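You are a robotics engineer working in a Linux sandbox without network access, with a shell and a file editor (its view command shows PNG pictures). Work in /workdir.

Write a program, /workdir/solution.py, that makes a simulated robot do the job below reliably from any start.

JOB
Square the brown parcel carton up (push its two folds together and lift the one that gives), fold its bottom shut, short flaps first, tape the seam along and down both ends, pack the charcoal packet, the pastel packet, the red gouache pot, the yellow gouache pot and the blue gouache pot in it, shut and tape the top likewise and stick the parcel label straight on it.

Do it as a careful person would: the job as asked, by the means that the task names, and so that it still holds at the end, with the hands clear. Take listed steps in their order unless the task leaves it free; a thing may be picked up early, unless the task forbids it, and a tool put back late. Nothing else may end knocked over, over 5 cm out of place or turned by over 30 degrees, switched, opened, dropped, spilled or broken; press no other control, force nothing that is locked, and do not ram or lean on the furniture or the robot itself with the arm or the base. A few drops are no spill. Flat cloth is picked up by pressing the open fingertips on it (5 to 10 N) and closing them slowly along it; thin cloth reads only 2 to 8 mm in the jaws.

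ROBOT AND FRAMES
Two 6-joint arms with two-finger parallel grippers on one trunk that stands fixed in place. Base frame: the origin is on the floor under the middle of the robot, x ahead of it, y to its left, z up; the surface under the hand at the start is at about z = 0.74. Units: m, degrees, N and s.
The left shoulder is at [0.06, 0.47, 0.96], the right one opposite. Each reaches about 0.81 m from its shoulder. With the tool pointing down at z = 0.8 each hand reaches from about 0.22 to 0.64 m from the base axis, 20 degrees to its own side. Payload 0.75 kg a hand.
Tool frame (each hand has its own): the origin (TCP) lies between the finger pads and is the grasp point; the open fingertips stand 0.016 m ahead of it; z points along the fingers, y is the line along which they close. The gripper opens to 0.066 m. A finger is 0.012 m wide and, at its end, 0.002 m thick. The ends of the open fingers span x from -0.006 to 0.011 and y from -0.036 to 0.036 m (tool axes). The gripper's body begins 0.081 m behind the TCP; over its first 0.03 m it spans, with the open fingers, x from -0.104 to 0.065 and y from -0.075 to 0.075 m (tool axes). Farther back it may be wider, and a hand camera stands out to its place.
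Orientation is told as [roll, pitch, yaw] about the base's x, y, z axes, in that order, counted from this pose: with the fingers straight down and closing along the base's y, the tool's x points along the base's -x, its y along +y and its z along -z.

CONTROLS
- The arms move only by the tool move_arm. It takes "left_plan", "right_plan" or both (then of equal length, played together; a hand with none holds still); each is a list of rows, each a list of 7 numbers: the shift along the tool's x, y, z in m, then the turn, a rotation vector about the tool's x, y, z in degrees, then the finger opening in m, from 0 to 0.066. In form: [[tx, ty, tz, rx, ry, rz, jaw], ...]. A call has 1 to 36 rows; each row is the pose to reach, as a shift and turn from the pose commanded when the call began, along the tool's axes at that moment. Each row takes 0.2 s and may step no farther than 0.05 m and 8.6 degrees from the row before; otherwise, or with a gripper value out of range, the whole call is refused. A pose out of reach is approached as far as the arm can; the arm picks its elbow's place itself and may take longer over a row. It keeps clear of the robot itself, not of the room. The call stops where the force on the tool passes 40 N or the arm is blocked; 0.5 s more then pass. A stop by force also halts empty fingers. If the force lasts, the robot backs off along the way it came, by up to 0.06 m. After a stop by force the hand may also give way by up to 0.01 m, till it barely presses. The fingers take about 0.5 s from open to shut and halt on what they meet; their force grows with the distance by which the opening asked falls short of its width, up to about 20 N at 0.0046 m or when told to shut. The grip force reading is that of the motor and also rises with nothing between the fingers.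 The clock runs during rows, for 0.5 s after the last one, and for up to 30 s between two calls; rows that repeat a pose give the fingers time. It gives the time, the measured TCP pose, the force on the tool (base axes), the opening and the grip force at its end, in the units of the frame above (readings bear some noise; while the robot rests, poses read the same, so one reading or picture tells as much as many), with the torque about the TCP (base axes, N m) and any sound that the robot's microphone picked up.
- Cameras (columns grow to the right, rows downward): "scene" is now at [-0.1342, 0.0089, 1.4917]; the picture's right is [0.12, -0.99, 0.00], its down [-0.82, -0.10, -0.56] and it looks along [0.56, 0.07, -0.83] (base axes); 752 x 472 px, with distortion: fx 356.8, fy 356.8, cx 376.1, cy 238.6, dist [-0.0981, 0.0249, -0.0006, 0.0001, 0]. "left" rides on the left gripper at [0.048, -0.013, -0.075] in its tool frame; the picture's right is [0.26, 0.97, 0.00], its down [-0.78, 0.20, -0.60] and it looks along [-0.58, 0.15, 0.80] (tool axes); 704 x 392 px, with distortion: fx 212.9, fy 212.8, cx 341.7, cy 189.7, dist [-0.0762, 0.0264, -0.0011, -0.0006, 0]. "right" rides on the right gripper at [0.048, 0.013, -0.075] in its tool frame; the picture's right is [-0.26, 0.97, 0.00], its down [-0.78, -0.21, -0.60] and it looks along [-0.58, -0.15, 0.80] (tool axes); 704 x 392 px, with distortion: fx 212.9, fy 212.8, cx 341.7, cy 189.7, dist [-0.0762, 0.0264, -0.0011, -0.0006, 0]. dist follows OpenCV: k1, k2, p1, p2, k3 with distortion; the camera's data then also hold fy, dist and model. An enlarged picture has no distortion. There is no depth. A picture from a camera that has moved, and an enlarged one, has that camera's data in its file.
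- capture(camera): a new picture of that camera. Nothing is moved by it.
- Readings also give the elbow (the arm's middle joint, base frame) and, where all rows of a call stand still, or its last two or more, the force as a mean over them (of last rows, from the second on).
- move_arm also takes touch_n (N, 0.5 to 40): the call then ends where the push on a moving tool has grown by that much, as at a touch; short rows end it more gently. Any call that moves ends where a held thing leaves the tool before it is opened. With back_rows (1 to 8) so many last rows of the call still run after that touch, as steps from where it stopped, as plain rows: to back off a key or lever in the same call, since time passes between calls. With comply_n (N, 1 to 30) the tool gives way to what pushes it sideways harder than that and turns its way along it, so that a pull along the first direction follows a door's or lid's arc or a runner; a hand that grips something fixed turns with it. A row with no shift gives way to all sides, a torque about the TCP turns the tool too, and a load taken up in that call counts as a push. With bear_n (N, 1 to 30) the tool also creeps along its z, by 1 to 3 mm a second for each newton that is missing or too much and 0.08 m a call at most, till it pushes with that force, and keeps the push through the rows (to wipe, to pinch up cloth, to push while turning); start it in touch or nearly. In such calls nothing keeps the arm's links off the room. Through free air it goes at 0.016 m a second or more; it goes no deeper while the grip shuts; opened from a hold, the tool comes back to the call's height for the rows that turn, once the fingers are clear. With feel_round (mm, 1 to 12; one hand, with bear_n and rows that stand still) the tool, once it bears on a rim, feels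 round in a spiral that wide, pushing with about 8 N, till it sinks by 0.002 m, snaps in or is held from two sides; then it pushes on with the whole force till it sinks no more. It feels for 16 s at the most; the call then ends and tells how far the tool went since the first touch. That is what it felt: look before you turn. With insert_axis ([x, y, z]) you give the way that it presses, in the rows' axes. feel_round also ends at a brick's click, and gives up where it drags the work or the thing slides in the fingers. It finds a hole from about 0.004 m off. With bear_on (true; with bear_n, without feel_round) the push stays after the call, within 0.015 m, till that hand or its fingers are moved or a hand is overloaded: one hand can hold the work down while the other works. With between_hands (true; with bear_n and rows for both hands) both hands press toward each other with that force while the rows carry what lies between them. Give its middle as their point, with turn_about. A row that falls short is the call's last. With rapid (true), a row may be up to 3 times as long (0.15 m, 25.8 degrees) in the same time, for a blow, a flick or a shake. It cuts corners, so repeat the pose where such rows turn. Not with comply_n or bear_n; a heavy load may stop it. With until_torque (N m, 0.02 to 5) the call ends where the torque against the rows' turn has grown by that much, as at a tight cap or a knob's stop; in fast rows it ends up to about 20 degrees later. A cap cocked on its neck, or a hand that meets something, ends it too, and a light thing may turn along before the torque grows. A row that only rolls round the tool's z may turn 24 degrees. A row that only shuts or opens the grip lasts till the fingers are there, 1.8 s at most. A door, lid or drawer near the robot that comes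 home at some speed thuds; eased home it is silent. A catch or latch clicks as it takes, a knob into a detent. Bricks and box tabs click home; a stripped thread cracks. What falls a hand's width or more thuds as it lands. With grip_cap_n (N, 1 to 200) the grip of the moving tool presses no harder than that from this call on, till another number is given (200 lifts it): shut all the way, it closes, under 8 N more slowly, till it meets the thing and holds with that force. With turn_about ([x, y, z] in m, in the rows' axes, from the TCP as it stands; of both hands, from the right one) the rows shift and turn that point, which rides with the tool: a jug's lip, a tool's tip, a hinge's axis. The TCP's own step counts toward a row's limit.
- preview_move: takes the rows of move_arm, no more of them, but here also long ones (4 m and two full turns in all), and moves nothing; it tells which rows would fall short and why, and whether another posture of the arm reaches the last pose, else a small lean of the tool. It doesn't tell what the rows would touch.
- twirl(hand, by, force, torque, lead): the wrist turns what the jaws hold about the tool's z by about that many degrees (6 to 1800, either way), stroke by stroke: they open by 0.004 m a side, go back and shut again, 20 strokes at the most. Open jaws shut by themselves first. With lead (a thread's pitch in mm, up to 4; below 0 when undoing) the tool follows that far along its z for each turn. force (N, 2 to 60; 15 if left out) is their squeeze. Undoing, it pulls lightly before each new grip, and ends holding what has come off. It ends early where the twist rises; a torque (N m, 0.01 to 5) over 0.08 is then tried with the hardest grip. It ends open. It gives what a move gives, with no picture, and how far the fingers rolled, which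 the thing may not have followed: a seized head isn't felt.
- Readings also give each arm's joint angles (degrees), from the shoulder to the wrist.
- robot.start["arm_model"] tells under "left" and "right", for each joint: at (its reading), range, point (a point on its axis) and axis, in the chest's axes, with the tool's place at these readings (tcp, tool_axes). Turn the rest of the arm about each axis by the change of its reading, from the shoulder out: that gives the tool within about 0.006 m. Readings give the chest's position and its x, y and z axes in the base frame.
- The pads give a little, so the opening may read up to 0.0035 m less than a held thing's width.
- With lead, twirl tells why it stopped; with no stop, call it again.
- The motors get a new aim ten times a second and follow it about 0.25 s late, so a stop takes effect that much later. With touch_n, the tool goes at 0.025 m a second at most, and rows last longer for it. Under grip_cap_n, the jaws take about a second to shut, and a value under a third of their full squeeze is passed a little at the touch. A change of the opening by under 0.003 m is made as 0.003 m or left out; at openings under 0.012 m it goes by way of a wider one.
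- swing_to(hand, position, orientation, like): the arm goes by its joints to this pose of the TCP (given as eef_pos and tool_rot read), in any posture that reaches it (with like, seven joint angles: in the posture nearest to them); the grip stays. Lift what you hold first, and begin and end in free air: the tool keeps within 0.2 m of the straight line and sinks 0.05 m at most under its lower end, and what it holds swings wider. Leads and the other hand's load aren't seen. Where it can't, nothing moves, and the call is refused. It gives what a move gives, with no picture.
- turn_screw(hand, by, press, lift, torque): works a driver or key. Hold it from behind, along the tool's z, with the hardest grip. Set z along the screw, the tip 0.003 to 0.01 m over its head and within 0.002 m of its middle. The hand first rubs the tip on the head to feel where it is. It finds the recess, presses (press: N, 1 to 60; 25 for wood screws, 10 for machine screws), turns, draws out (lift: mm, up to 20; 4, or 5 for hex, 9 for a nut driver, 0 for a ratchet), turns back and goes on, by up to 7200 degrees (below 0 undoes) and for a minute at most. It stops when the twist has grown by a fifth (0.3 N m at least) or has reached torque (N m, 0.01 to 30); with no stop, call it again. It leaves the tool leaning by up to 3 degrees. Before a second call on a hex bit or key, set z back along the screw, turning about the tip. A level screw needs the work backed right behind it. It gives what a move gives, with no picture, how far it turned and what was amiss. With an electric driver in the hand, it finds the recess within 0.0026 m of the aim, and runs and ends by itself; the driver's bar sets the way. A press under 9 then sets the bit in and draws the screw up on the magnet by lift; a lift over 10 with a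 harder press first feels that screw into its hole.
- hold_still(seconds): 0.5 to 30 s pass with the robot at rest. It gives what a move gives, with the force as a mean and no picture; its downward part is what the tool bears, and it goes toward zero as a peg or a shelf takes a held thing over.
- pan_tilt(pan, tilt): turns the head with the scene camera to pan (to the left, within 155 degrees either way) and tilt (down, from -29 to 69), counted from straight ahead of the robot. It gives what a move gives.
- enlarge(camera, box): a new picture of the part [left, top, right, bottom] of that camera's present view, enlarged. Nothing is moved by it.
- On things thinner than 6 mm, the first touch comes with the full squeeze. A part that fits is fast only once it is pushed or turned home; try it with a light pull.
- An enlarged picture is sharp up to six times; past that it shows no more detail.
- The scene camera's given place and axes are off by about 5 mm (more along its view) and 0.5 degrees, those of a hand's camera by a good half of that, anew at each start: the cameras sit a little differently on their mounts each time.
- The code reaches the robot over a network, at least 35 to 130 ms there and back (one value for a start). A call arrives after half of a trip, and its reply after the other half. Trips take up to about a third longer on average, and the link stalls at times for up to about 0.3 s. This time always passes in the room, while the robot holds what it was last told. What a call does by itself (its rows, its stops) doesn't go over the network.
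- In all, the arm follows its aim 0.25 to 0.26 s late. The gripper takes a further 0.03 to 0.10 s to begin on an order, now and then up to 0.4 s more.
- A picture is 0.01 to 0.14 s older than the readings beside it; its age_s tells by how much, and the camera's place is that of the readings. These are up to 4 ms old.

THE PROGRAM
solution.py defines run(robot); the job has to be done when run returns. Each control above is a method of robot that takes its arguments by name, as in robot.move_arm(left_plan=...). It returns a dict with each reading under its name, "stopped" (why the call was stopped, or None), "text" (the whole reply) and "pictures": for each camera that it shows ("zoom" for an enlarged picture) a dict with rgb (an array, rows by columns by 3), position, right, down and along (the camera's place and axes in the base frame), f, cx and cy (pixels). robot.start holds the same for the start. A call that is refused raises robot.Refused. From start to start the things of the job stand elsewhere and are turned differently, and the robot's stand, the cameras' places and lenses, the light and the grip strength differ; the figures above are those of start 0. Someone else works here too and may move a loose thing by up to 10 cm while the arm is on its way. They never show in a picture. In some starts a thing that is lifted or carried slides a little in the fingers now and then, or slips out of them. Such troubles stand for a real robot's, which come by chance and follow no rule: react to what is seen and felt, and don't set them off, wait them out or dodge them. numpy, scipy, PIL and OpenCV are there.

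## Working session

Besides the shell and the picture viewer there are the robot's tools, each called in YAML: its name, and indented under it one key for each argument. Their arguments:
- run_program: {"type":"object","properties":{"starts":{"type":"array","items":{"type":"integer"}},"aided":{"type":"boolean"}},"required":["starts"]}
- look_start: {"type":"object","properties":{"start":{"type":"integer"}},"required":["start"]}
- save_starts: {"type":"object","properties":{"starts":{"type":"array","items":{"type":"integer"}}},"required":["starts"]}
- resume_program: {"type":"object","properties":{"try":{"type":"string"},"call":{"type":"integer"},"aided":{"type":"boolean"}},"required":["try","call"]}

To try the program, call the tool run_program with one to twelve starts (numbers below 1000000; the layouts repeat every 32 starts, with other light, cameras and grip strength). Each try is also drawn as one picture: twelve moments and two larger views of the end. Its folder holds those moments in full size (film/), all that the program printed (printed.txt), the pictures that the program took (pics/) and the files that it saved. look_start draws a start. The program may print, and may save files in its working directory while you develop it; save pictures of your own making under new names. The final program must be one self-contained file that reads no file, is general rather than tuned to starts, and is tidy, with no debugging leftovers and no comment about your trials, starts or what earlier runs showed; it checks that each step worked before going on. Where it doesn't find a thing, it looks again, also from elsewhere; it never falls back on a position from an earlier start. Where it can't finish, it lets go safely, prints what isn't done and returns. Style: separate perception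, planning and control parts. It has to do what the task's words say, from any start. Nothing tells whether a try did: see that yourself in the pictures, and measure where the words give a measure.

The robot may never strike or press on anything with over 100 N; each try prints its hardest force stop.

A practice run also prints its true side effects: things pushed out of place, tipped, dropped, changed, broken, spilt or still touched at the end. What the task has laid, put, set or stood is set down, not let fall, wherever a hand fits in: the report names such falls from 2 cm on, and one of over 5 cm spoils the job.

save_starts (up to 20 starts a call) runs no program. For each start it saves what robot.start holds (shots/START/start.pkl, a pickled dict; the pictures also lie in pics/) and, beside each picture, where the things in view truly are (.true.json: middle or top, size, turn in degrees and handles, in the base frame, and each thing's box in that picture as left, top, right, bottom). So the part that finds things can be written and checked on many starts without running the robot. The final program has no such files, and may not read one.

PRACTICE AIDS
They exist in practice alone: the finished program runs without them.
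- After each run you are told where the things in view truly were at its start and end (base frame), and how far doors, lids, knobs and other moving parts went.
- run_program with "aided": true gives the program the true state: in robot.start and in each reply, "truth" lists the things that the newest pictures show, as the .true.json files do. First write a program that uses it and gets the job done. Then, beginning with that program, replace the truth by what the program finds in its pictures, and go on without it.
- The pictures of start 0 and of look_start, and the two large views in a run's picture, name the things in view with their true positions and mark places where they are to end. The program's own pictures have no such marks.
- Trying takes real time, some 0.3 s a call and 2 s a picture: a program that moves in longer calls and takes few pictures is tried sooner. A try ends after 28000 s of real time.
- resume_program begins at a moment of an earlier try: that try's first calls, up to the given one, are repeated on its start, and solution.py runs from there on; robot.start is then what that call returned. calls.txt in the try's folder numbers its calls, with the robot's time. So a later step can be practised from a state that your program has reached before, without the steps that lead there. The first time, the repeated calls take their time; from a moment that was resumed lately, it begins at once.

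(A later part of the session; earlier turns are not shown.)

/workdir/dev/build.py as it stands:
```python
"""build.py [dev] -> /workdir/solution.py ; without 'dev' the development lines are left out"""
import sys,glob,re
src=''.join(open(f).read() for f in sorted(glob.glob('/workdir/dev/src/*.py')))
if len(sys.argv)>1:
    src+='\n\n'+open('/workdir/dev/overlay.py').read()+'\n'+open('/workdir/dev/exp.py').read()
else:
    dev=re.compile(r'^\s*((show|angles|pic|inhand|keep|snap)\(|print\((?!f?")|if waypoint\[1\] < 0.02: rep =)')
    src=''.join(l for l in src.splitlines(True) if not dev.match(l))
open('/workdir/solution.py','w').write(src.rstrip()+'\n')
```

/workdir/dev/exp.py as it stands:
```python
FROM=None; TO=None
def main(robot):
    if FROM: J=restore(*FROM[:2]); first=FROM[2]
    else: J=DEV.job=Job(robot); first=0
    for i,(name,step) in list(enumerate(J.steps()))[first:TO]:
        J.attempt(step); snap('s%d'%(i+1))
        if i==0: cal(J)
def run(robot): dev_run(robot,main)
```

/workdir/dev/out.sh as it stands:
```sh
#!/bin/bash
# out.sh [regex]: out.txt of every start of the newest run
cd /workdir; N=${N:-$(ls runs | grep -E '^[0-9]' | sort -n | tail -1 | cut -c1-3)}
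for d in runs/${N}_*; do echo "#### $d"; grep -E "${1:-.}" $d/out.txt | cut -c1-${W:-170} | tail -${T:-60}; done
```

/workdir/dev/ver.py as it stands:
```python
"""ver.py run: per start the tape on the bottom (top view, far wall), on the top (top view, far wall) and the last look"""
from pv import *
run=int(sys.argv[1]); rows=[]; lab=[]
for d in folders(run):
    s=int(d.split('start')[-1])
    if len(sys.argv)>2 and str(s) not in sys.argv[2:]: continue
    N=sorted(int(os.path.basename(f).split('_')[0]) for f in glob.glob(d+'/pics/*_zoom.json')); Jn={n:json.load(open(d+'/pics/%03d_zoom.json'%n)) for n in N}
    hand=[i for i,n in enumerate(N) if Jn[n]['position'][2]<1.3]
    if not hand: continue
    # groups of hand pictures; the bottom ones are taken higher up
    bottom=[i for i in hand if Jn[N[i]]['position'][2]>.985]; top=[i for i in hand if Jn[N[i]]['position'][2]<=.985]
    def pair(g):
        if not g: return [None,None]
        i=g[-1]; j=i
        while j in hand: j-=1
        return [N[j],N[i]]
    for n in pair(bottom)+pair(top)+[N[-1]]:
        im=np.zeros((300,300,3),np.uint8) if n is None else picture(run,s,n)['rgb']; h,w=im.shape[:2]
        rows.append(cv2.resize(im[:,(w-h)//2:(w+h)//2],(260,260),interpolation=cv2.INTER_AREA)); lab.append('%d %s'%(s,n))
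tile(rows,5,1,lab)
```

run_program:
  starts: [114,213,277,205,232,266,215]
  aided: true

```text
start 114: the program ran to its end; ended at 1798 s after 892 calls; force stops 0; side effects: none; picture: runs/094_start114/film.png
truly, at the start (base frame, m): brown parcel carton middle [0.325, 0.094, 0.742], turned -79.0 degrees; charcoal packet middle [0.241, 0.369, 0.76], turned 81.0 degrees; brown parcel carton inside top [0.281, 0.086, 0.828], turned -79.0 degrees; pastel packet middle [0.325, 0.356, 0.759], turned 81.0 degrees; red gouache pot middle [0.495, 0.375, 0.774], turned 81.0 degrees; yellow gouache pot middle [0.481, 0.286, 0.774], turned 81.0 degrees; blue gouache pot middle [0.414, 0.342, 0.774], turned 81.0 degrees; parcel label middle [0.439, -0.48, 0.815], turned -73.0 degrees; brown parcel carton back wall middle [0.356, -0.073, 0.752], turned to 178.0 degrees (shut 90.0, open 0.0); brown parcel carton back top flap middle [0.449, -0.056, 0.752], turned to 0.0 degrees (shut 90.0, open 0.0); brown parcel carton back bottom flap middle [0.264, -0.091, 0.752], turned to 0.0 degrees (shut 90.0, open 0.0); parcel goods board middle [0.365, 0.35, 0.744], turned 81.0 degrees; brown parcel carton left wall middle [0.318, 0.128, 0.749], turned to 2.0 degrees (shut 90.0, open 0.0); brown parcel carton front top flap middle [0.417, 0.111, 0.742], turned to 0.0 degrees (shut 90.0, open 0.0); brown parcel carton front bottom flap middle [0.233, 0.076, 0.742], turned to 0.0 degrees (shut 90.0, open 0.0); brown parcel carton left top flap middle [0.407, 0.145, 0.749], turned to 0.0 degrees (shut 90.0, open 0.0)
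truly, at the end (base frame, m): brown parcel carton middle [0.435, -0.005, 0.792], turned -106.0 degrees; charcoal packet middle [0.364, 0.07, 0.759], turned -14.0 degrees; brown parcel carton inside top [0.351, 0.018, 0.748], turned -106.0 degrees; pastel packet middle [0.338, -0.033, 0.758], turned -17.0 degrees; red gouache pot middle [0.4, -0.002, 0.769], turned 59.0 degrees; yellow gouache pot middle [0.3, 0.033, 0.769], turned 67.0 degrees; blue gouache pot middle [0.353, 0.015, 0.769], turned 64.0 degrees; parcel label middle [0.394, -0.001, 0.845], turned -14.0 degrees; parcel goods board middle [0.365, 0.35, 0.744], turned 81.0 degrees; brown parcel carton left top flap middle [0.373, 0.092, 0.839], turned to 90.0 degrees (shut 90.0, open 0.0); brown parcel carton left wall middle [0.384, 0.134, 0.792], turned to 89.1 degrees (shut 90.0, open 0.0); red tape gun middle [0.368, -0.283, 0.769], turned -5.0 degrees; brown parcel carton right top flap middle [0.329, -0.059, 0.839], turned to 90.0 degrees (shut 90.0, open 0.0); brown parcel carton right wall middle [0.318, -0.101, 0.792], turned to 89.1 degrees (shut 90.0, open 0.0); brown parcel carton back top flap middle [0.309, 0.027, 0.843], turned to 89.6 degrees (shut 90.0, open 0.0); label feeder middle [0.464, -0.473, 0.777], turned -73.0 degrees
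truly, parts that move: brown parcel carton back wall turns from 90 (shut) to 0 (open) degrees: 178 at the start, 45 to 178 on the way, 90.9 at the end; brown parcel carton back top flap turns from 90 (shut) to 0 (open) degrees: 0 at the start, -55 to 90.3 on the way, 89.6 at the end; brown parcel carton back bottom flap turns from 90 (shut) to 0 (open) degrees: 0 at the start, 0 to 90.4 on the way, 90 at the end; brown parcel carton left wall turns from 90 (shut) to 0 (open) degrees: 2 at the start, 2 to 135 on the way, 89.1 at the end; brown parcel carton front top flap turns from 90 (shut) to 0 (open) degrees: 0 at the start, -57.5 to 90.3 on the way, 90.3 at the end; brown parcel carton front bottom flap turns from 90 (shut) to 0 (open) degrees: 0 at the start, 0 to 90.4 on the way, 90 at the end; brown parcel carton left top flap turns from 90 (shut) to 0 (open) degrees: 0 at the start, -8.8 to 141.5 on the way, 90 at the end; brown parcel carton left bottom flap turns from 90 (shut) to 0 (open) degrees: 0 at the start, -9.5 to 158.1 on the way, 89.7 at the end

start 213: the program ran to its end; ended at 1601 s after 809 calls; force stops 0; side effects: none; picture: runs/094_start213/film.png
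truly, at the start (base frame, m): charcoal packet middle [0.553, 0.415, 0.76], turned -86.0 degrees; brown parcel carton inside top [0.358, 0.159, 0.828], turned -83.0 degrees; pastel packet middle [0.468, 0.409, 0.759], turned -86.0 degrees; red gouache pot middle [0.306, 0.354, 0.774], turned -86.0 degrees; yellow gouache pot middle [0.3, 0.444, 0.774], turned -86.0 degrees; blue gouache pot middle [0.378, 0.404, 0.774], turned -86.0 degrees; parcel label middle [0.481, -0.436, 0.815], turned -80.0 degrees; brown parcel carton back bottom flap middle [0.331, -0.016, 0.752], turned to 0.0 degrees (shut 90.0, open 0.0); brown parcel carton back wall middle [0.424, -0.004, 0.752], turned to 178.0 degrees (shut 90.0, open 0.0); brown parcel carton front bottom flap middle [0.309, 0.153, 0.742], turned to 0.0 degrees (shut 90.0, open 0.0); brown parcel carton left bottom flap middle [0.308, 0.188, 0.749], turned to 0.0 degrees (shut 90.0, open 0.0); brown parcel carton left wall middle [0.398, 0.199, 0.749], turned to 2.0 degrees (shut 90.0, open 0.0); brown parcel carton back top flap middle [0.517, 0.008, 0.752], turned to 0.0 degrees (shut 90.0, open 0.0); red tape gun middle [0.378, -0.217, 0.769], turned 1.0 degrees; brown parcel carton front top flap middle [0.495, 0.176, 0.742], turned to 0.0 degrees (shut 90.0, open 0.0); brown parcel carton left top flap middle [0.487, 0.211, 0.749], turned to 0.0 degrees (shut 90.0, open 0.0)
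truly, at the end (base frame, m): brown parcel carton middle [0.431, -0.002, 0.792], turned -105.0 degrees; charcoal packet middle [0.357, 0.072, 0.759], turned -15.0 degrees; brown parcel carton inside top [0.347, 0.021, 0.748], turned -105.0 degrees; pastel packet middle [0.34, -0.033, 0.758], turned -16.0 degrees; red gouache pot middle [0.397, 0.004, 0.769], turned -100.0 degrees; yellow gouache pot middle [0.295, 0.034, 0.77], turned -101.0 degrees; blue gouache pot middle [0.347, 0.02, 0.769], turned -101.0 degrees; parcel label middle [0.383, -0.002, 0.845], turned -14.0 degrees; parcel goods board middle [0.428, 0.407, 0.744], turned -86.0 degrees; brown parcel carton left top flap middle [0.368, 0.096, 0.839], turned to 90.0 degrees (shut 90.0, open 0.0); brown parcel carton left wall middle [0.379, 0.137, 0.792], turned to 89.0 degrees (shut 90.0, open 0.0); brown parcel carton right top flap middle [0.325, -0.056, 0.839], turned to 90.0 degrees (shut 90.0, open 0.0); red tape gun middle [0.377, -0.217, 0.769], turned 1.0 degrees; brown parcel carton right wall middle [0.314, -0.098, 0.792], turned to 89.0 degrees (shut 90.0, open 0.0)
truly, parts that move: brown parcel carton back bottom flap turns from 90 (shut) to 0 (open) degrees: 0 at the start, 0 to 90.3 on the way, 90 at the end; brown parcel carton back wall turns from 90 (shut) to 0 (open) degrees: 178 at the start, 45 to 178 on the way, 91 at the end; brown parcel carton front bottom flap turns from 90 (shut) to 0 (open) degrees: 0 at the start, 0 to 90.4 on the way, 90 at the end; brown parcel carton left bottom flap turns from 90 (shut) to 0 (open) degrees: 0 at the start, -8.8 to 156.2 on the way, 89.7 at the end; brown parcel carton left wall turns from 90 (shut) to 0 (open) degrees: 2 at the start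, 2 to 135 on the way, 89 at the end; brown parcel carton back top flap turns from 90 (shut) to 0 (open) degrees: 0 at the start, -56.1 to 90.3 on the way, 90 at the end; brown parcel carton front top flap turns from 90 (shut) to 0 (open) degrees: 0 at the start, -58.2 to 90.3 on the way, 90.2 at the end; brown parcel carton left top flap turns from 90 (shut) to 0 (open) degrees: 0 at the start, -8.5 to 141.5 on the way, 90 at the end

start 277: the program ran to its end; ended at 1457 s after 715 calls; force stops 0; side effects: none; picture: runs/094_start277/film.png
truly, at the start (base frame, m): brown parcel carton middle [0.402, 0.165, 0.742], turned -83.0 degrees; charcoal packet middle [0.553, 0.415, 0.76], turned -86.0 degrees; brown parcel carton inside top [0.358, 0.159, 0.828], turned -83.0 degrees; pastel packet middle [0.468, 0.409, 0.759], turned -86.0 degrees; red gouache pot middle [0.306, 0.354, 0.774], turned -86.0 degrees; yellow gouache pot middle [0.3, 0.444, 0.774], turned -86.0 degrees; blue gouache pot middle [0.378, 0.404, 0.774], turned -86.0 degrees; parcel label middle [0.481, -0.436, 0.815], turned -80.0 degrees; brown parcel carton back bottom flap middle [0.331, -0.016, 0.752], turned to 0.0 degrees (shut 90.0, open 0.0); brown parcel carton front bottom flap middle [0.309, 0.153, 0.742], turned to 0.0 degrees (shut 90.0, open 0.0); brown parcel carton left bottom flap middle [0.308, 0.188, 0.749], turned to 0.0 degrees (shut 90.0, open 0.0); brown parcel carton back wall middle [0.424, -0.004, 0.752], turned to 178.0 degrees (shut 90.0, open 0.0); brown parcel carton left wall middle [0.398, 0.199, 0.749], turned to 2.0 degrees (shut 90.0, open 0.0); parcel goods board middle [0.428, 0.407, 0.744], turned -86.0 degrees; brown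 parcel carton back top flap middle [0.517, 0.008, 0.752], turned to 0.0 degrees (shut 90.0, open 0.0); brown parcel carton front top flap middle [0.495, 0.176, 0.742], turned to 0.0 degrees (shut 90.0, open 0.0)
truly, at the end (base frame, m): brown parcel carton middle [0.433, -0.001, 0.792], turned -106.0 degrees; charcoal packet middle [0.363, 0.075, 0.759], turned -14.0 degrees; brown parcel carton inside top [0.35, 0.022, 0.748], turned -106.0 degrees; pastel packet middle [0.34, -0.034, 0.758], turned -15.0 degrees; red gouache pot middle [0.404, 0.004, 0.769], turned -102.0 degrees; yellow gouache pot middle [0.301, 0.033, 0.769], turned -101.0 degrees; blue gouache pot middle [0.353, 0.019, 0.765], turned 69.0 degrees; parcel label middle [0.386, -0.001, 0.845], turned -15.0 degrees; parcel goods board middle [0.428, 0.407, 0.744], turned -86.0 degrees; brown parcel carton left top flap middle [0.371, 0.096, 0.839], turned to 90.0 degrees (shut 90.0, open 0.0); brown parcel carton left wall middle [0.382, 0.138, 0.792], turned to 88.9 degrees (shut 90.0, open 0.0); brown parcel carton right top flap middle [0.328, -0.055, 0.839], turned to 90.0 degrees (shut 90.0, open 0.0); red tape gun middle [0.375, -0.216, 0.769], turned 2.0 degrees; brown parcel carton right wall middle [0.317, -0.097, 0.792], turned to 88.9 degrees (shut 90.0, open 0.0); label feeder middle [0.507, -0.431, 0.777], turned -80.0 degrees
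truly, parts that move: brown parcel carton back bottom flap turns from 90 (shut) to 0 (open) degrees: 0 at the start, 0 to 90.3 on the way, 90 at the end; brown parcel carton front bottom flap turns from 90 (shut) to 0 (open) degrees: 0 at the start, 0 to 90.4 on the way, 90 at the end; brown parcel carton left bottom flap turns from 90 (shut) to 0 (open) degrees: 0 at the start, -8.4 to 156.4 on the way, 89.7 at the end; brown parcel carton back wall turns from 90 (shut) to 0 (open) degrees: 178 at the start, 45 to 178 on the way, 91.1 at the end; brown parcel carton left wall turns from 90 (shut) to 0 (open) degrees: 2 at the start, 2 to 135 on the way, 88.9 at the end; brown parcel carton back top flap turns from 90 (shut) to 0 (open) degrees: 0 at the start, -55.3 to 90.3 on the way, 90 at the end; brown parcel carton front top flap turns from 90 (shut) to 0 (open) degrees: 0 at the start, -56.9 to 90.3 on the way, 90.2 at the end; brown parcel carton left top flap turns from 90 (shut) to 0 (open) degrees: 0 at the start, -7.7 to 141.5 on the way, 90 at the end

start 205: the program ran to its end; ended at 1395 s after 685 calls; force stops 0; side effects: none; picture: runs/094_start205/film.png
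truly, at the start (base frame, m): brown parcel carton middle [0.387, 0.085, 0.742], turned -88.0 degrees; charcoal packet middle [0.529, 0.479, 0.76], turned -47.0 degrees; brown parcel carton inside top [0.342, 0.083, 0.828], turned -88.0 degrees; pastel packet middle [0.467, 0.421, 0.759], turned -47.0 degrees; red gouache pot middle [0.378, 0.276, 0.774], turned -47.0 degrees; yellow gouache pot middle [0.316, 0.341, 0.774], turned -47.0 degrees; blue gouache pot middle [0.402, 0.36, 0.774], turned -47.0 degrees; parcel label middle [0.48, -0.47, 0.815], turned -72.0 degrees; brown parcel carton back wall middle [0.394, -0.085, 0.752], turned to 178.0 degrees (shut 90.0, open 0.0); brown parcel carton back bottom flap middle [0.3, -0.089, 0.752], turned to 0.0 degrees (shut 90.0, open 0.0); brown parcel carton front bottom flap middle [0.293, 0.081, 0.742], turned to 0.0 degrees (shut 90.0, open 0.0); brown parcel carton left wall middle [0.385, 0.12, 0.749], turned to 2.0 degrees (shut 90.0, open 0.0); brown parcel carton left bottom flap middle [0.296, 0.116, 0.749], turned to 0.0 degrees (shut 90.0, open 0.0); brown parcel carton back top flap middle [0.488, -0.081, 0.752], turned to 0.0 degrees (shut 90.0, open 0.0); brown parcel carton front top flap middle [0.481, 0.089, 0.742], turned to 0.0 degrees (shut 90.0, open 0.0); brown parcel carton left top flap middle [0.475, 0.123, 0.749], turned to 0.0 degrees (shut 90.0, open 0.0)
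truly, at the end (base frame, m): brown parcel carton middle [0.433, -0.006, 0.792], turned -106.0 degrees; charcoal packet middle [0.365, 0.072, 0.759], turned -16.0 degrees; brown parcel carton inside top [0.35, 0.019, 0.748], turned -106.0 degrees; pastel packet middle [0.34, -0.037, 0.758], turned -16.0 degrees; red gouache pot middle [0.399, 0.005, 0.769], turned -61.0 degrees; yellow gouache pot middle [0.299, 0.035, 0.769], turned -61.0 degrees; blue gouache pot middle [0.351, 0.017, 0.769], turned -61.0 degrees; parcel label middle [0.384, -0.009, 0.845], turned -16.0 degrees; parcel goods board middle [0.438, 0.394, 0.744], turned -47.0 degrees; brown parcel carton left top flap middle [0.372, 0.092, 0.839], turned to 90.0 degrees (shut 90.0, open 0.0); brown parcel carton left wall middle [0.383, 0.134, 0.792], turned to 88.9 degrees (shut 90.0, open 0.0); red tape gun middle [0.383, -0.277, 0.769], turned -10.0 degrees; brown parcel carton right top flap middle [0.326, -0.058, 0.839], turned to 90.0 degrees (shut 90.0, open 0.0); brown parcel carton right wall middle [0.315, -0.1, 0.792], turned to 88.9 degrees (shut 90.0, open 0.0)
truly, parts that move: brown parcel carton back wall turns from 90 (shut) to 0 (open) degrees: 178 at the start, 45 to 178 on the way, 91.1 at the end; brown parcel carton back bottom flap turns from 90 (shut) to 0 (open) degrees: 0 at the start, 0 to 90.4 on the way, 90 at the end; brown parcel carton front bottom flap turns from 90 (shut) to 0 (open) degrees: 0 at the start, 0 to 90.4 on the way, 90 at the end; brown parcel carton left wall turns from 90 (shut) to 0 (open) degrees: 2 at the start, 2 to 135 on the way, 88.9 at the end; brown parcel carton left bottom flap turns from 90 (shut) to 0 (open) degrees: 0 at the start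, -8.1 to 155.9 on the way, 89.7 at the end; brown parcel carton back top flap turns from 90 (shut) to 0 (open) degrees: 0 at the start, -55.8 to 90.3 on the way, 90.1 at the end; brown parcel carton front top flap turns from 90 (shut) to 0 (open) degrees: 0 at the start, -57.2 to 90.3 on the way, 90.2 at the end; brown parcel carton left top flap turns from 90 (shut) to 0 (open) degrees: 0 at the start, -8.7 to 141.5 on the way, 90 at the end

start 232: the program ran to its end; ended at 1447 s after 668 calls; force stops 0; side effects: none; picture: runs/094_start232/film.png
truly, at the start (base frame, m): brown parcel carton middle [0.381, 0.14, 0.742], turned -88.0 degrees; charcoal packet middle [0.545, 0.393, 0.76], turned -84.0 degrees; brown parcel carton inside top [0.336, 0.138, 0.828], turned -88.0 degrees; pastel packet middle [0.46, 0.384, 0.759], turned -84.0 degrees; red gouache pot middle [0.301, 0.322, 0.774], turned -84.0 degrees; yellow gouache pot middle [0.292, 0.412, 0.774], turned -84.0 degrees; blue gouache pot middle [0.371, 0.375, 0.774], turned -84.0 degrees; parcel label middle [0.423, -0.427, 0.815], turned -94.0 degrees; brown parcel carton back wall middle [0.387, -0.03, 0.752], turned to 178.0 degrees (shut 90.0, open 0.0); brown parcel carton back bottom flap middle [0.293, -0.033, 0.752], turned to 0.0 degrees (shut 90.0, open 0.0); brown parcel carton back top flap middle [0.481, -0.027, 0.752], turned to 0.0 degrees (shut 90.0, open 0.0); parcel goods board middle [0.421, 0.38, 0.744], turned -84.0 degrees; brown parcel carton front bottom flap middle [0.287, 0.137, 0.742], turned to 0.0 degrees (shut 90.0, open 0.0); brown parcel carton left wall middle [0.38, 0.175, 0.749], turned to 2.0 degrees (shut 90.0, open 0.0); brown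 parcel carton left bottom flap middle [0.29, 0.172, 0.749], turned to 0.0 degrees (shut 90.0, open 0.0); brown parcel carton front top flap middle [0.475, 0.143, 0.742], turned to 0.0 degrees (shut 90.0, open 0.0)
truly, at the end (base frame, m): brown parcel carton middle [0.431, -0.004, 0.792], turned -106.0 degrees; charcoal packet middle [0.359, 0.071, 0.759], turned -13.0 degrees; brown parcel carton inside top [0.348, 0.019, 0.748], turned -106.0 degrees; pastel packet middle [0.338, -0.032, 0.758], turned -15.0 degrees; red gouache pot middle [0.404, 0.004, 0.769], turned -97.0 degrees; yellow gouache pot middle [0.301, 0.032, 0.77], turned -95.0 degrees; blue gouache pot middle [0.353, 0.015, 0.769], turned -99.0 degrees; parcel label middle [0.384, -0.004, 0.845], turned -15.0 degrees; parcel goods board middle [0.421, 0.38, 0.744], turned -84.0 degrees; brown parcel carton left top flap middle [0.369, 0.093, 0.839], turned to 89.9 degrees (shut 90.0, open 0.0); brown parcel carton left wall middle [0.38, 0.135, 0.792], turned to 88.9 degrees (shut 90.0, open 0.0); brown parcel carton right top flap middle [0.325, -0.058, 0.839], turned to 89.9 degrees (shut 90.0, open 0.0); red tape gun middle [0.389, -0.258, 0.769], turned 2.0 degrees; brown parcel carton right wall middle [0.314, -0.1, 0.792], turned to 88.9 degrees (shut 90.0, open 0.0); label feeder middle [0.449, -0.429, 0.777], turned -94.0 degrees; brown parcel carton back top flap middle [0.305, 0.028, 0.843], turned to 90.1 degrees (shut 90.0, open 0.0)
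truly, parts that move: brown parcel carton back wall turns from 90 (shut) to 0 (open) degrees: 178 at the start, 45 to 178 on the way, 91.1 at the end; brown parcel carton back bottom flap turns from 90 (shut) to 0 (open) degrees: 0 at the start, 0 to 90.4 on the way, 90 at the end; brown parcel carton back top flap turns from 90 (shut) to 0 (open) degrees: 0 at the start, -54.8 to 90.3 on the way, 90.1 at the end; brown parcel carton front bottom flap turns from 90 (shut) to 0 (open) degrees: 0 at the start, 0 to 90.4 on the way, 90 at the end; brown parcel carton left wall turns from 90 (shut) to 0 (open) degrees: 2 at the start, 2 to 135 on the way, 88.9 at the end; brown parcel carton left bottom flap turns from 90 (shut) to 0 (open) degrees: 0 at the start, -8.4 to 155.7 on the way, 89.7 at the end; brown parcel carton front top flap turns from 90 (shut) to 0 (open) degrees: 0 at the start, -57.6 to 90.3 on the way, 90.2 at the end; brown parcel carton left top flap turns from 90 (shut) to 0 (open) degrees: 0 at the start, -7.9 to 141.5 on the way, 89.9 at the end

start 266: the program ran to its end; ended at 1431 s after 667 calls; force stops 0; side effects: none; picture: runs/094_start266/film.png
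truly, at the start (base frame, m): brown parcel carton middle [0.408, 0.137, 0.742], turned -88.0 degrees; charcoal packet middle [0.544, 0.383, 0.76], turned -87.0 degrees; brown parcel carton inside top [0.364, 0.135, 0.828], turned -88.0 degrees; pastel packet middle [0.459, 0.379, 0.759], turned -87.0 degrees; red gouache pot middle [0.297, 0.325, 0.774], turned -87.0 degrees; yellow gouache pot middle [0.292, 0.415, 0.774], turned -87.0 degrees; blue gouache pot middle [0.369, 0.374, 0.774], turned -87.0 degrees; parcel label middle [0.424, -0.427, 0.815], turned -71.0 degrees; brown parcel carton back bottom flap middle [0.321, -0.036, 0.752], turned to 0.0 degrees (shut 90.0, open 0.0); brown parcel carton back wall middle [0.414, -0.033, 0.752], turned to 178.0 degrees (shut 90.0, open 0.0); brown parcel carton back top flap middle [0.508, -0.029, 0.752], turned to 0.0 degrees (shut 90.0, open 0.0); brown parcel carton front bottom flap middle [0.315, 0.134, 0.742], turned to 0.0 degrees (shut 90.0, open 0.0); brown parcel carton left bottom flap middle [0.317, 0.169, 0.749], turned to 0.0 degrees (shut 90.0, open 0.0); brown parcel carton left wall middle [0.407, 0.172, 0.749], turned to 2.0 degrees (shut 90.0, open 0.0); parcel goods board middle [0.419, 0.376, 0.744], turned -87.0 degrees; brown parcel carton front top flap middle [0.502, 0.14, 0.742], turned to 0.0 degrees (shut 90.0, open 0.0)
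truly, at the end (base frame, m): brown parcel carton middle [0.43, -0.005, 0.792], turned -106.0 degrees; charcoal packet middle [0.357, 0.072, 0.759], turned -14.0 degrees; brown parcel carton inside top [0.346, 0.019, 0.748], turned -106.0 degrees; pastel packet middle [0.335, -0.032, 0.758], turned -17.0 degrees; red gouache pot middle [0.4, 0.003, 0.769], turned -101.0 degrees; yellow gouache pot middle [0.298, 0.032, 0.769], turned -101.0 degrees; blue gouache pot middle [0.351, 0.013, 0.769], turned -103.0 degrees; parcel label middle [0.384, -0.005, 0.845], turned -14.0 degrees; parcel goods board middle [0.419, 0.377, 0.744], turned -87.0 degrees; brown parcel carton left top flap middle [0.368, 0.093, 0.839], turned to 90.0 degrees (shut 90.0, open 0.0); brown parcel carton left wall middle [0.379, 0.135, 0.792], turned to 88.9 degrees (shut 90.0, open 0.0); brown parcel carton right top flap middle [0.323, -0.058, 0.839], turned to 90.0 degrees (shut 90.0, open 0.0); red tape gun middle [0.403, -0.254, 0.769], turned 0.0 degrees; brown parcel carton right wall middle [0.312, -0.1, 0.792], turned to 88.9 degrees (shut 90.0, open 0.0); label feeder middle [0.448, -0.419, 0.777], turned -71.0 degrees; brown parcel carton front top flap middle [0.388, 0.007, 0.843], turned to 90.3 degrees (shut 90.0, open 0.0)
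truly, parts that move: brown parcel carton back bottom flap turns from 90 (shut) to 0 (open) degrees: 0 at the start, 0 to 90.4 on the way, 90 at the end; brown parcel carton back wall turns from 90 (shut) to 0 (open) degrees: 178 at the start, 45 to 178 on the way, 91.1 at the end; brown parcel carton back top flap turns from 90 (shut) to 0 (open) degrees: 0 at the start, -55.6 to 90.3 on the way, 90 at the end; brown parcel carton front bottom flap turns from 90 (shut) to 0 (open) degrees: 0 at the start, 0 to 90.4 on the way, 90 at the end; brown parcel carton left bottom flap turns from 90 (shut) to 0 (open) degrees: 0 at the start, -9.2 to 158 on the way, 89.7 at the end; brown parcel carton left wall turns from 90 (shut) to 0 (open) degrees: 2 at the start, 2 to 135 on the way, 88.9 at the end; brown parcel carton front top flap turns from 90 (shut) to 0 (open) degrees: 0 at the start, -58.7 to 90.3 on the way, 90.3 at the end; brown parcel carton left top flap turns from 90 (shut) to 0 (open) degrees: 0 at the start, -8.2 to 141.6 on the way, 90 at the end

start 215: the program ran to its end; ended at 1478 s after 729 calls; force stops 0; side effects: none; picture: runs/094_start215/film.png
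truly, at the start (base frame, m): charcoal packet middle [0.545, 0.395, 0.76], turned -92.0 degrees; brown parcel carton inside top [0.333, 0.171, 0.828], turned -100.0 degrees; pastel packet middle [0.46, 0.398, 0.759], turned -92.0 degrees; red gouache pot middle [0.294, 0.359, 0.774], turned -92.0 degrees; yellow gouache pot middle [0.297, 0.449, 0.774], turned -92.0 degrees; blue gouache pot middle [0.37, 0.401, 0.774], turned -92.0 degrees; parcel label middle [0.443, -0.398, 0.815], turned -93.0 degrees; brown parcel carton back wall middle [0.348, -0.004, 0.752], turned to 178.0 degrees (shut 90.0, open 0.0); brown parcel carton back top flap middle [0.44, -0.02, 0.752], turned to 0.0 degrees (shut 90.0, open 0.0); brown parcel carton back bottom flap middle [0.255, 0.012, 0.752], turned to 0.0 degrees (shut 90.0, open 0.0); brown parcel carton front top flap middle [0.469, 0.147, 0.742], turned to 0.0 degrees (shut 90.0, open 0.0); brown parcel carton left wall middle [0.383, 0.198, 0.749], turned to 2.0 degrees (shut 90.0, open 0.0); brown parcel carton front bottom flap middle [0.284, 0.179, 0.742], turned to 0.0 degrees (shut 90.0, open 0.0); red tape gun middle [0.396, -0.225, 0.769], turned 1.0 degrees; brown parcel carton left top flap middle [0.471, 0.183, 0.749], turned to 0.0 degrees (shut 90.0, open 0.0); brown parcel carton left bottom flap middle [0.294, 0.213, 0.749], turned to 0.0 degrees (shut 90.0, open 0.0)
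truly, at the end (base frame, m): brown parcel carton middle [0.438, 0.0, 0.792], turned -105.0 degrees; charcoal packet middle [0.364, 0.071, 0.759], turned 162.0 degrees; brown parcel carton inside top [0.354, 0.023, 0.748], turned -105.0 degrees; pastel packet middle [0.343, -0.031, 0.758], turned 163.0 degrees; red gouache pot middle [0.403, -0.003, 0.769], turned -108.0 degrees; yellow gouache pot middle [0.301, 0.033, 0.77], turned -107.0 degrees; blue gouache pot middle [0.354, 0.021, 0.769], turned -108.0 degrees; parcel label middle [0.394, 0.003, 0.845], turned -14.0 degrees; parcel goods board middle [0.42, 0.399, 0.744], turned -92.0 degrees; brown parcel carton left top flap middle [0.375, 0.097, 0.839], turned to 90.0 degrees (shut 90.0, open 0.0); brown parcel carton left wall middle [0.386, 0.139, 0.792], turned to 89.0 degrees (shut 90.0, open 0.0); brown parcel carton right top flap middle [0.332, -0.054, 0.839], turned to 90.0 degrees (shut 90.0, open 0.0); red tape gun middle [0.397, -0.225, 0.769], turned 1.0 degrees; brown parcel carton right wall middle [0.322, -0.096, 0.792], turned to 89.0 degrees (shut 90.0, open 0.0); label feeder middle [0.469, -0.399, 0.777], turned -93.0 degrees; brown parcel carton front top flap middle [0.396, 0.011, 0.843], turned to 90.2 degrees (shut 90.0, open 0.0)
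truly, parts that move: brown parcel carton back wall turns from 90 (shut) to 0 (open) degrees: 178 at the start, 45 to 178 on the way, 91 at the end; brown parcel carton back top flap turns from 90 (shut) to 0 (open) degrees: 0 at the start, -54.7 to 90.3 on the way, 90 at the end; brown parcel carton back bottom flap turns from 90 (shut) to 0 (open) degrees: 0 at the start, 0 to 90.4 on the way, 90 at the end; brown parcel carton front top flap turns from 90 (shut) to 0 (open) degrees: 0 at the start, -57 to 90.3 on the way, 90.2 at the end; brown parcel carton left wall turns from 90 (shut) to 0 (open) degrees: 2 at the start, 2 to 135 on the way, 89 at the end; brown parcel carton front bottom flap turns from 90 (shut) to 0 (open) degrees: 0 at the start, 0 to 90.4 on the way, 90 at the end; brown parcel carton left top flap turns from 90 (shut) to 0 (open) degrees: 0 at the start, -8.6 to 141.5 on the way, 90 at the end; brown parcel carton left bottom flap turns from 90 (shut) to 0 (open) degrees: 0 at the start, -8.9 to 153.7 on the way, 89.7 at the end
```

```bash
cd /workdir; python3 dev/build.py; cp solution.py dev/final_095.py; rm -rf dev/src_095; cp -r dev/src dev/src_095; N=094 T=14 dev/out.sh '!!|Stopped|parcel is' ; cat runs/094_*/printed.txt | tail -8 | cut -c1-150; diff dev/final_089.py solution.py | grep -c '^[<>]'; grep -n "print(\|DEV\|truth\|keep(" solution.py; awk 'length>125' solution.py | wc -l; cd dev; python3 ver.py 94 114 213 277 205
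```

```text
#### runs/094_start114
  !! TROUBLE 368 something has slipped out of the jaws
  !! TROUBLE 414 something has slipped out of the jaws
  !! TROUBLE 710 the tape has not taken all along
#### runs/094_start205
  !! TROUBLE 435 something has slipped out of the jaws
#### runs/094_start213
  !! TROUBLE 298 the tape has not taken all along
#### runs/094_start215
  !! SNAG 181 [13 -5 19]
#### runs/094_start232
#### runs/094_start266
#### runs/094_start277
  !! TROUBLE 342 the pastel packet has been moved
  !! TROUBLE 444 something has slipped out of the jaws
59
2482:            print(f"Stopped because {trouble}. Not done: {', '.join(name for name, _ in steps[index:])}.")
2484:    print("The parcel is packed, taped and labelled.")
6
```

View /workdir/dev/a.png

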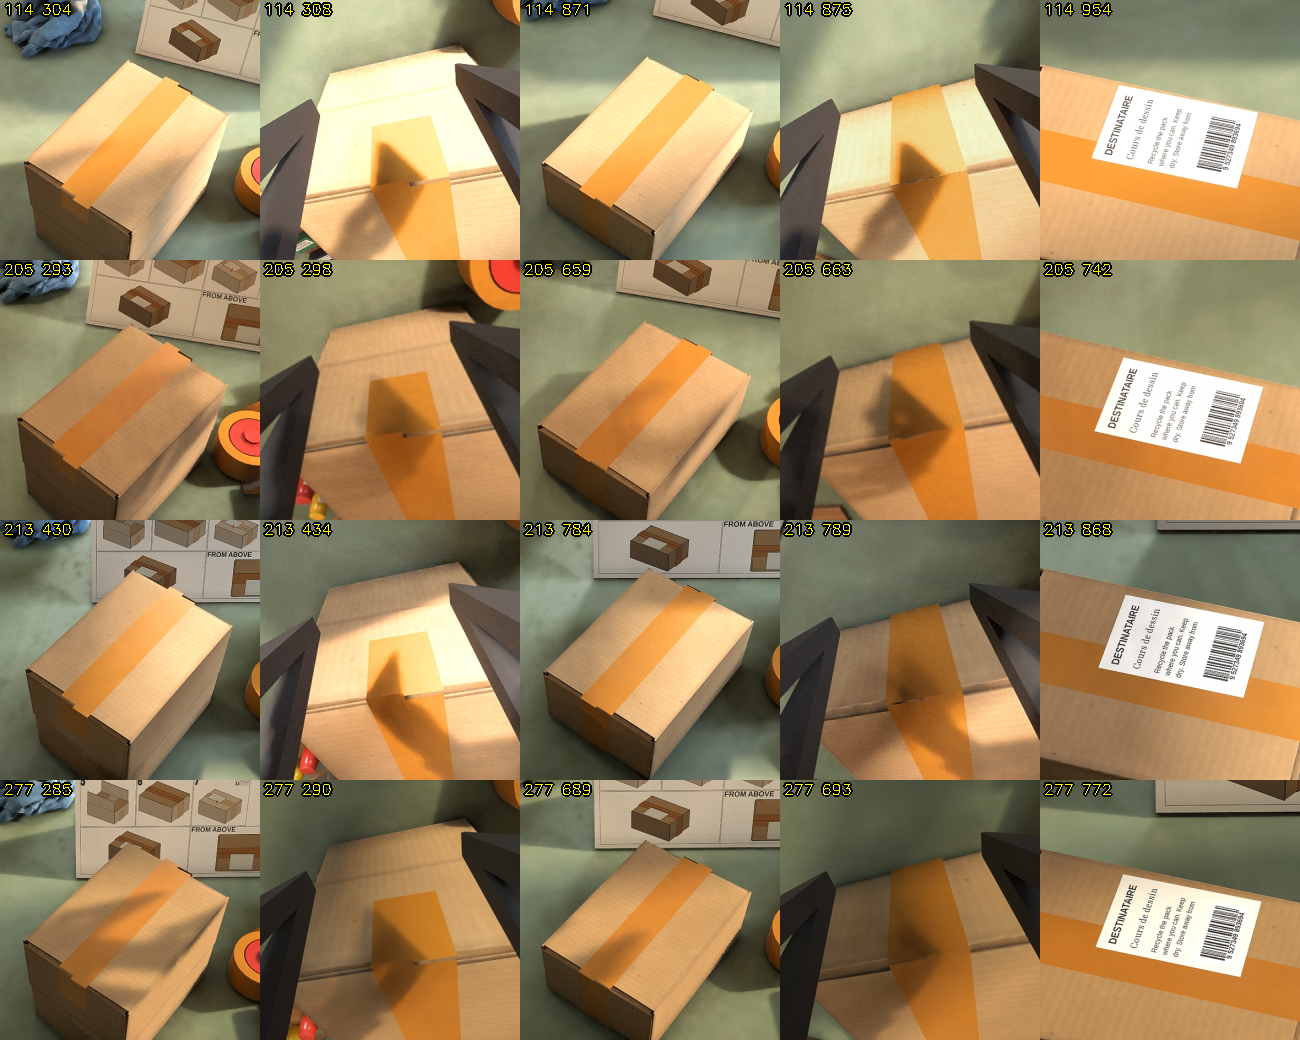

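```bash
cd /workdir; diff dev/final_089.py solution.py; echo ---; grep -n "TROUBLE 444" -B3 -A12 runs/094_start277/out.txt | cut -c1-150; echo ---; for d in runs/094_*; do tail -1 $d/out.txt | cut -c1-110; done; echo ---; cat dev/build.py; python3 -m pyflakes solution.py 2>&1 | head -5; awk '{ if (length>m) m=length } END {print "longest line", m}' solution.py; grep -n "open(\|pickle\|json\|import " solution.py; cd dev; python3 ver.py 94 232 266 215
```

```text
643c643,647
<     return all_of(ramp(view.yellow, 0.2, 0.3), ramp(view.yellow - view.red, -0.06, 0.06))
---
>     """Yellow, and next to it what is burnt out, as yellow is in sunlight."""
>     hue = all_of(ramp(view.yellow - 0.4 * np.maximum(view.red, 0), 0.13, 0.19), ramp(view.yellow - view.red, -0.06, 0.06),
>                  ramp(view.red, -0.18, -0.1))
>     nearby = cv2.dilate(cv2.medianBlur(hue, 5), np.ones((int(0.08 * view.focal),) * 2, np.uint8))
>     return np.maximum(hue, all_of(nearby, ramp(view.rgb[..., :2].min(axis=2), 238, 248)))
790c794
< GOODS = (packet("charcoal packet", 0.14, 0.024, black, 0.66),
---
> GOODS = (packet("charcoal packet", 0.14, 0.024, black, 0.6),
899a904,913
>     def merit(self, view, evidence):
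>         """With its far flaps shut it has the outline of the standing carton, and is told by its dark mouth."""
>         def light(heights, depths):
>             spots = block(np.linspace(-0.07, 0.07, 15), WIDTH / 2 - heights, WALL / 2 + FLAP - depths)
>             return np.median(view.sample(view.light, place(self.frame, spots)))
> 
>         edge, inside = np.zeros(1), np.linspace(0.012, 0.045, 4)
>         dark_mouth = ramp(light(edge, inside) - light(inside, edge), 0.4, 1.1)
>         return taken_in(view, evidence, self.solids()) * (1 + 0.05 * self.shut * dark_mouth)
> 
929a944,946
>     def merit(self, view, evidence):
>         return taken_in(view, evidence, self.solids())
> 
1121,1122c1138,1139
<     def spot(self, thing, near, reach):
<         """One look for a thing within a distance of a place. Gives its frame, or None."""
---
>     def spot(self, thing, near, reach, behind=()):
>         """One look for a thing within a distance of a place, and not behind the given solids. Gives its frame, or None."""
1123a1141
>         view.seen &= view.mask(behind, 6) == 0
1127c1145
<     def shape_of(self, good, near, reach):
---
>     def shape_of(self, good, near, reach, behind):
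1129a1148
>         view.seen &= view.mask(behind, 6) == 0
1150,1151c1169,1171
<     def find(self, thing, near, reach=0.11):
<         return self.insist(thing.name, lambda wider: self.spot(thing, near, reach + wider))
---
>     def find(self, thing, near, reach=0.11, behind=()):
>         """The frame of a thing. The first two looks pass over the given solids."""
>         return self.insist(thing.name, lambda wider: self.spot(thing, near, reach + wider, behind if wider < 0.15 else ()))
1170,1171c1190
<         found = max((state.fitted(view, evidence) for state in expected),
<                     key=lambda state: taken_in(view, evidence, state.solids()))
---
>         found = max((state.fitted(view, evidence) for state in expected), key=lambda state: state.merit(view, evidence))
1857c1876
<     def hover(self, thing, frame, paths_for):
---
>     def hover(self, thing, frame, paths_for, behind=()):
1861c1880
<             before, frame = frame, self.eyes.find(thing, frame[:2, 3])
---
>             before, frame = frame, self.eyes.find(thing, frame[:2, 3], behind=behind)
2054c2073
<         """Squeezes the carton between the hands, takes it through the frames and leaves it there."""
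---
>         """Squeezes the carton between the hands and takes it through the frames. Gives the last that it was held in."""
2075a2095
>         return frame
2095c2115,2116
<             self.carry_by_walls(TIPPING_HOLD, frames)
---
>             if self.carry_by_walls(TIPPING_HOLD, frames)[2, 2] > cos_sin(25)[0]:
>                 raise Trouble("the hands have no hold on the carton")
2199,2202c2220,2223
<         arms, eyes, carton = self.arms, self.eyes, self.carton.frame
<         others = [eyes.spot(other, *WORK_AREA[other]) for other in GOODS[GOODS.index(good) + 1:]]
<         shape = eyes.shape_of(good, *WORK_AREA[good]) if self.failures else good
<         found = eyes.find(shape, *WORK_AREA[good])
---
>         arms, eyes, carton, walls = self.arms, self.eyes, self.carton.frame, self.carton.solids()
>         others = [eyes.spot(other, *WORK_AREA[other], walls) for other in GOODS[GOODS.index(good) + 1:]]
>         shape = eyes.shape_of(good, *WORK_AREA[good], walls) if self.failures else good
>         found = eyes.find(shape, *WORK_AREA[good], walls)
2212c2233
<         found = self.hover(shape, found, lambda frame: {LEFT: way_down(frame) + way_down(frame)[:1] + way_in})
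---
>         found = self.hover(shape, found, lambda frame: {LEFT: way_down(frame) + way_down(frame)[:1] + way_in}, walls)
2216c2237
<         seen = eyes.spot(shape, found[:2, 3], 0.11)
---
>         seen = eyes.spot(shape, found[:2, 3], 0.11, walls)
---
137-blue gouache pot found [378 403 748] y0 true blue gouache pot [378 404 774] y-86.0 t0
138-[442] grip l p[377 402 790] e[ 0 -1  0] w42
139-  [443] STOP stopped in row 7 (left hand): the held thing left the tool; the comman
140:  !! TROUBLE 444 something has slipped out of the jaws
141-   seen Carton [361  46] -97 [-25. -25.] 0.97 0.87 0.06 | true in [361  50 748] y-98.0
142-   marks [-1.   0.6]
143-   above [0 0]
144-blue gouache pot found [371 450 748] y-82 true blue gouache pot [371 450 769] y7.0 t90
145-[458] grip l p[372 451 777] e[ 0  0 -2] w42
146-   seen Carton [362  46] -97 [-26. -26.] 0.92 0.87 0.07 | true in [361  50 748] y-98.0
147-[473] set l p[362  47 778] e[0 0 3] w42
148-    in box [3 3 2] y -73 t 91 | told [0 0 7] box [361  50] -98
149-    in box [ 1  4 -1] y 89 t 90 | told [-61   1 220] box [361  50] -98
150-== s13 @475 t=983.1
151-   seen Carton [362  46] -97 [-25. -25.] 0.97 0.85 0.09 | true in [361  50 748] y-98.0
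152-   seen Carton [362  46] -97 [-25. -25.] 0.97 0.85 0.09 | true [360  47 792] y-98
---
== s17 @892 t=1796.5
== s17 @685 t=1393.0
== s17 @809 t=1599.5
== s17 @729 t=1476.6
== s17 @668 t=1445.0
== s17 @667 t=1429.1
== s17 @715 t=1455.3
---
"""build.py [dev] -> /workdir/solution.py ; without 'dev' the development lines are left out"""
import sys,glob,re
src=''.join(open(f).read() for f in sorted(glob.glob('/workdir/dev/src/*.py')))
if len(sys.argv)>1:
    src+='\n\n'+open('/workdir/dev/overlay.py').read()+'\n'+open('/workdir/dev/exp.py').read()
else:
    dev=re.compile(r'^\s*((show|angles|pic|inhand|keep|snap)\(|print\((?!f?")|if waypoint\[1\] < 0.02: rep =)')
    src=''.join(l for l in src.splitlines(True) if not dev.match(l))
open('/workdir/solution.py','w').write(src.rstrip()+'\n')
python3.13: No module named pyflakes
longest line 133
6:import itertools
7:from collections import Counter
8:from contextlib import suppress
9:from dataclasses import dataclass, field, replace
10:from functools import partial
12:import cv2
13:import numpy as np
14:from scipy.ndimage import map_coordinates
15:from scipy.optimize import least_squares, minimize
16:from scipy.spatial.transform import Rotation
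```

View /workdir/dev/a.png

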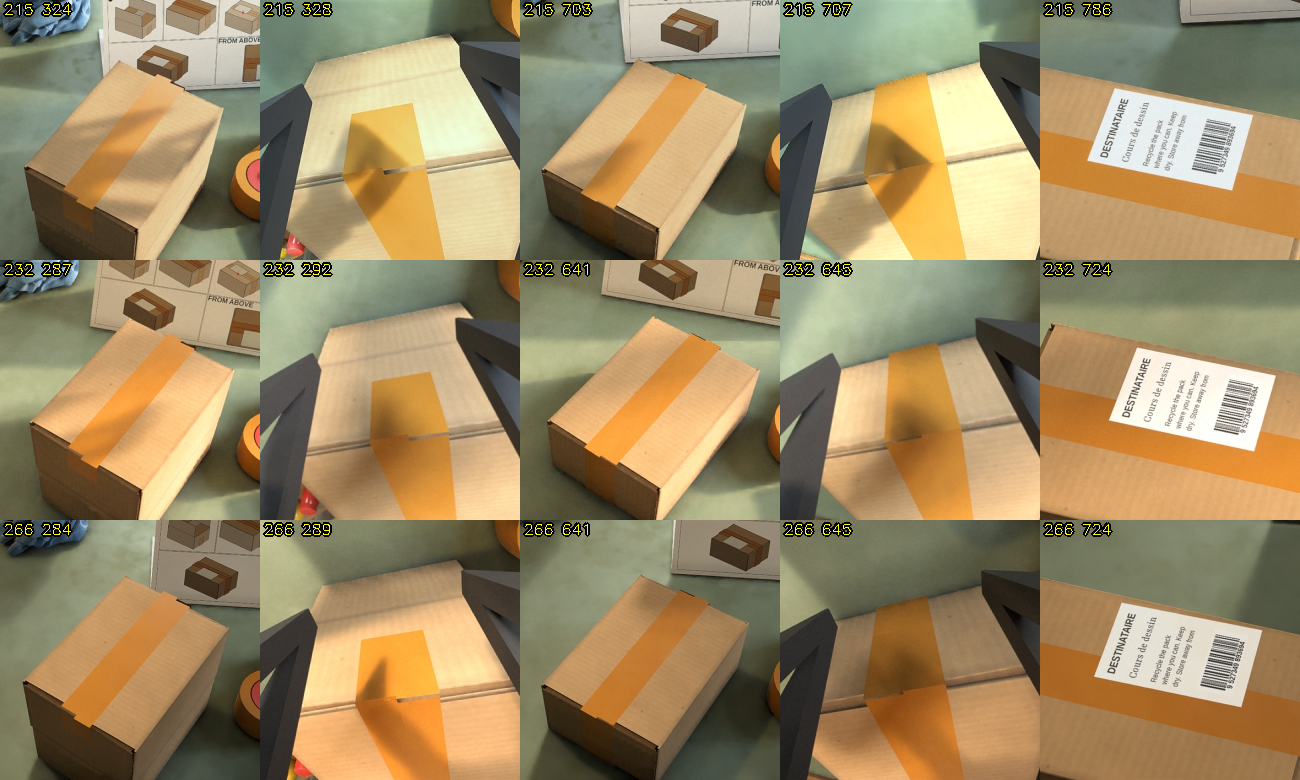

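```bash
cd /workdir; grep -n "truth\|^def \|^class \|^[A-Za-z_.]* *=" dev/overlay.py | cut -c1-140; cat dev/exp_chain.py | cut -c1-160; python3 - <<'E'
import sys,dis,builtins,types,importlib.util
sys.dont_write_bytecode=True
spec=importlib.util.spec_from_file_location('solution','/workdir/solution.py'); m=importlib.util.module_from_spec(spec); sys.modules['solution']=m; spec.loader.exec_module(m)
def names(c):
    for i in dis.get_instructions(c):
        if i.opname=='LOAD_GLOBAL': yield i.argval
    for k in c.co_consts:
        if isinstance(k,types.CodeType): yield from names(k)
print('undefined:',{n for n in names(compile(open('/workdir/solution.py').read(),'s','exec')) if not hasattr(m,n) and not hasattr(builtins,n)}, 'run' , callable(m.run))
E
cmp solution.py dev/final_095.py && echo "solution.py is the final build"; grep -c "truth" solution.py
```

```text
4:mm=lambda v:np.round(np.asarray(v)*1e3).astype(int)
5:class DEV: n=0; log=[]; snaps={}; truth={}; shots=[]; job=None; dry=False
6:_call=Arms.call
7:def _dcall(s,name,**kw):
9:    for t in r.get('truth',[]): DEV.truth[t['name'].replace('brown parcel ','')]=t
10:    DEV.now={t['name'].replace('brown parcel ',''):t for t in r.get('truth',[])}
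15:Arms.call=_dcall
16:def show(arms,tag,hs=HANDS,q=False):
18:def angles(*keys):
20:def keep(tag,pic,arms,**extra):
21:    DEV.shots.append(dict(tag=tag,n=DEV.n,pic={**pic,'rgb':cv2.imencode('.png',pic['rgb'])[1]},truth=copy.deepcopy(DEV.truth),now=copy.de
23:class _P(pickle.Pickler):
29:class _U(pickle.Unpickler):
31:def _dumps(o):
35:def snap(name):
37:    DEV.snaps[name]=(DEV.n,_dumps((j,DEV.truth))); print(f'== {name} @{DEV.n} t={j.arms.reading.get("t")}')
38:def restore(run,name,start="*"):
45:    d,_,DEV.snaps,DEV.job,DEV.truth,f=min(C); DEV.n=DEV.snaps[name][0]; vars(DEV.job.arms).setdefault("adrift",set()); DEV.now=dict(DEV.t
46:def truebox():
54:_look=Eyes.look
55:def _dlook(s,point,radius,*a,**k):
64:Eyes.look=_dlook
65:def truegun(like):
70:def rollererr(G):
72:def trueframe(like):
76:def gunrep(J,w):
80:def cal(J): c=J.eyes.calibration; print('cal',len(c.sightings),len(c.touches)//3,mm(c.mount[:3,3]),turn_vector(c.mount[:3,:3]).round(1),c
81:def tru(name):
82:    t=DEV.truth.get(name); return t and '%s %s y%s t%s'%(name,mm(t.get('centre',t.get('top'))),t.get('yaw'),t.get('tilt'))
83:def fr(F): return 'None' if F is None else '%s y%.0f'%(mm(F[:3,3]),yaw_of(F))
84:def dev_run(robot,main):
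90:def farwall(J):
93:def inhand(J,good,grip):
98:def holdrep(arms):
104:def lab():
106:def pic(J,tag,r=.1):
def main(robot):
    if FROM: J=restore(*FROM[:2]); first=FROM[2]
    else: J=DEV.job=Job(robot); first=0
    for i,(name,step) in list(enumerate(J.steps()))[first:TO]:
        J.attempt(step); snap('s%d'%(i+1))
        if i==0: cal(J)
def run(robot): dev_run(robot,main)
undefined: set() run True
solution.py is the final build
0
```

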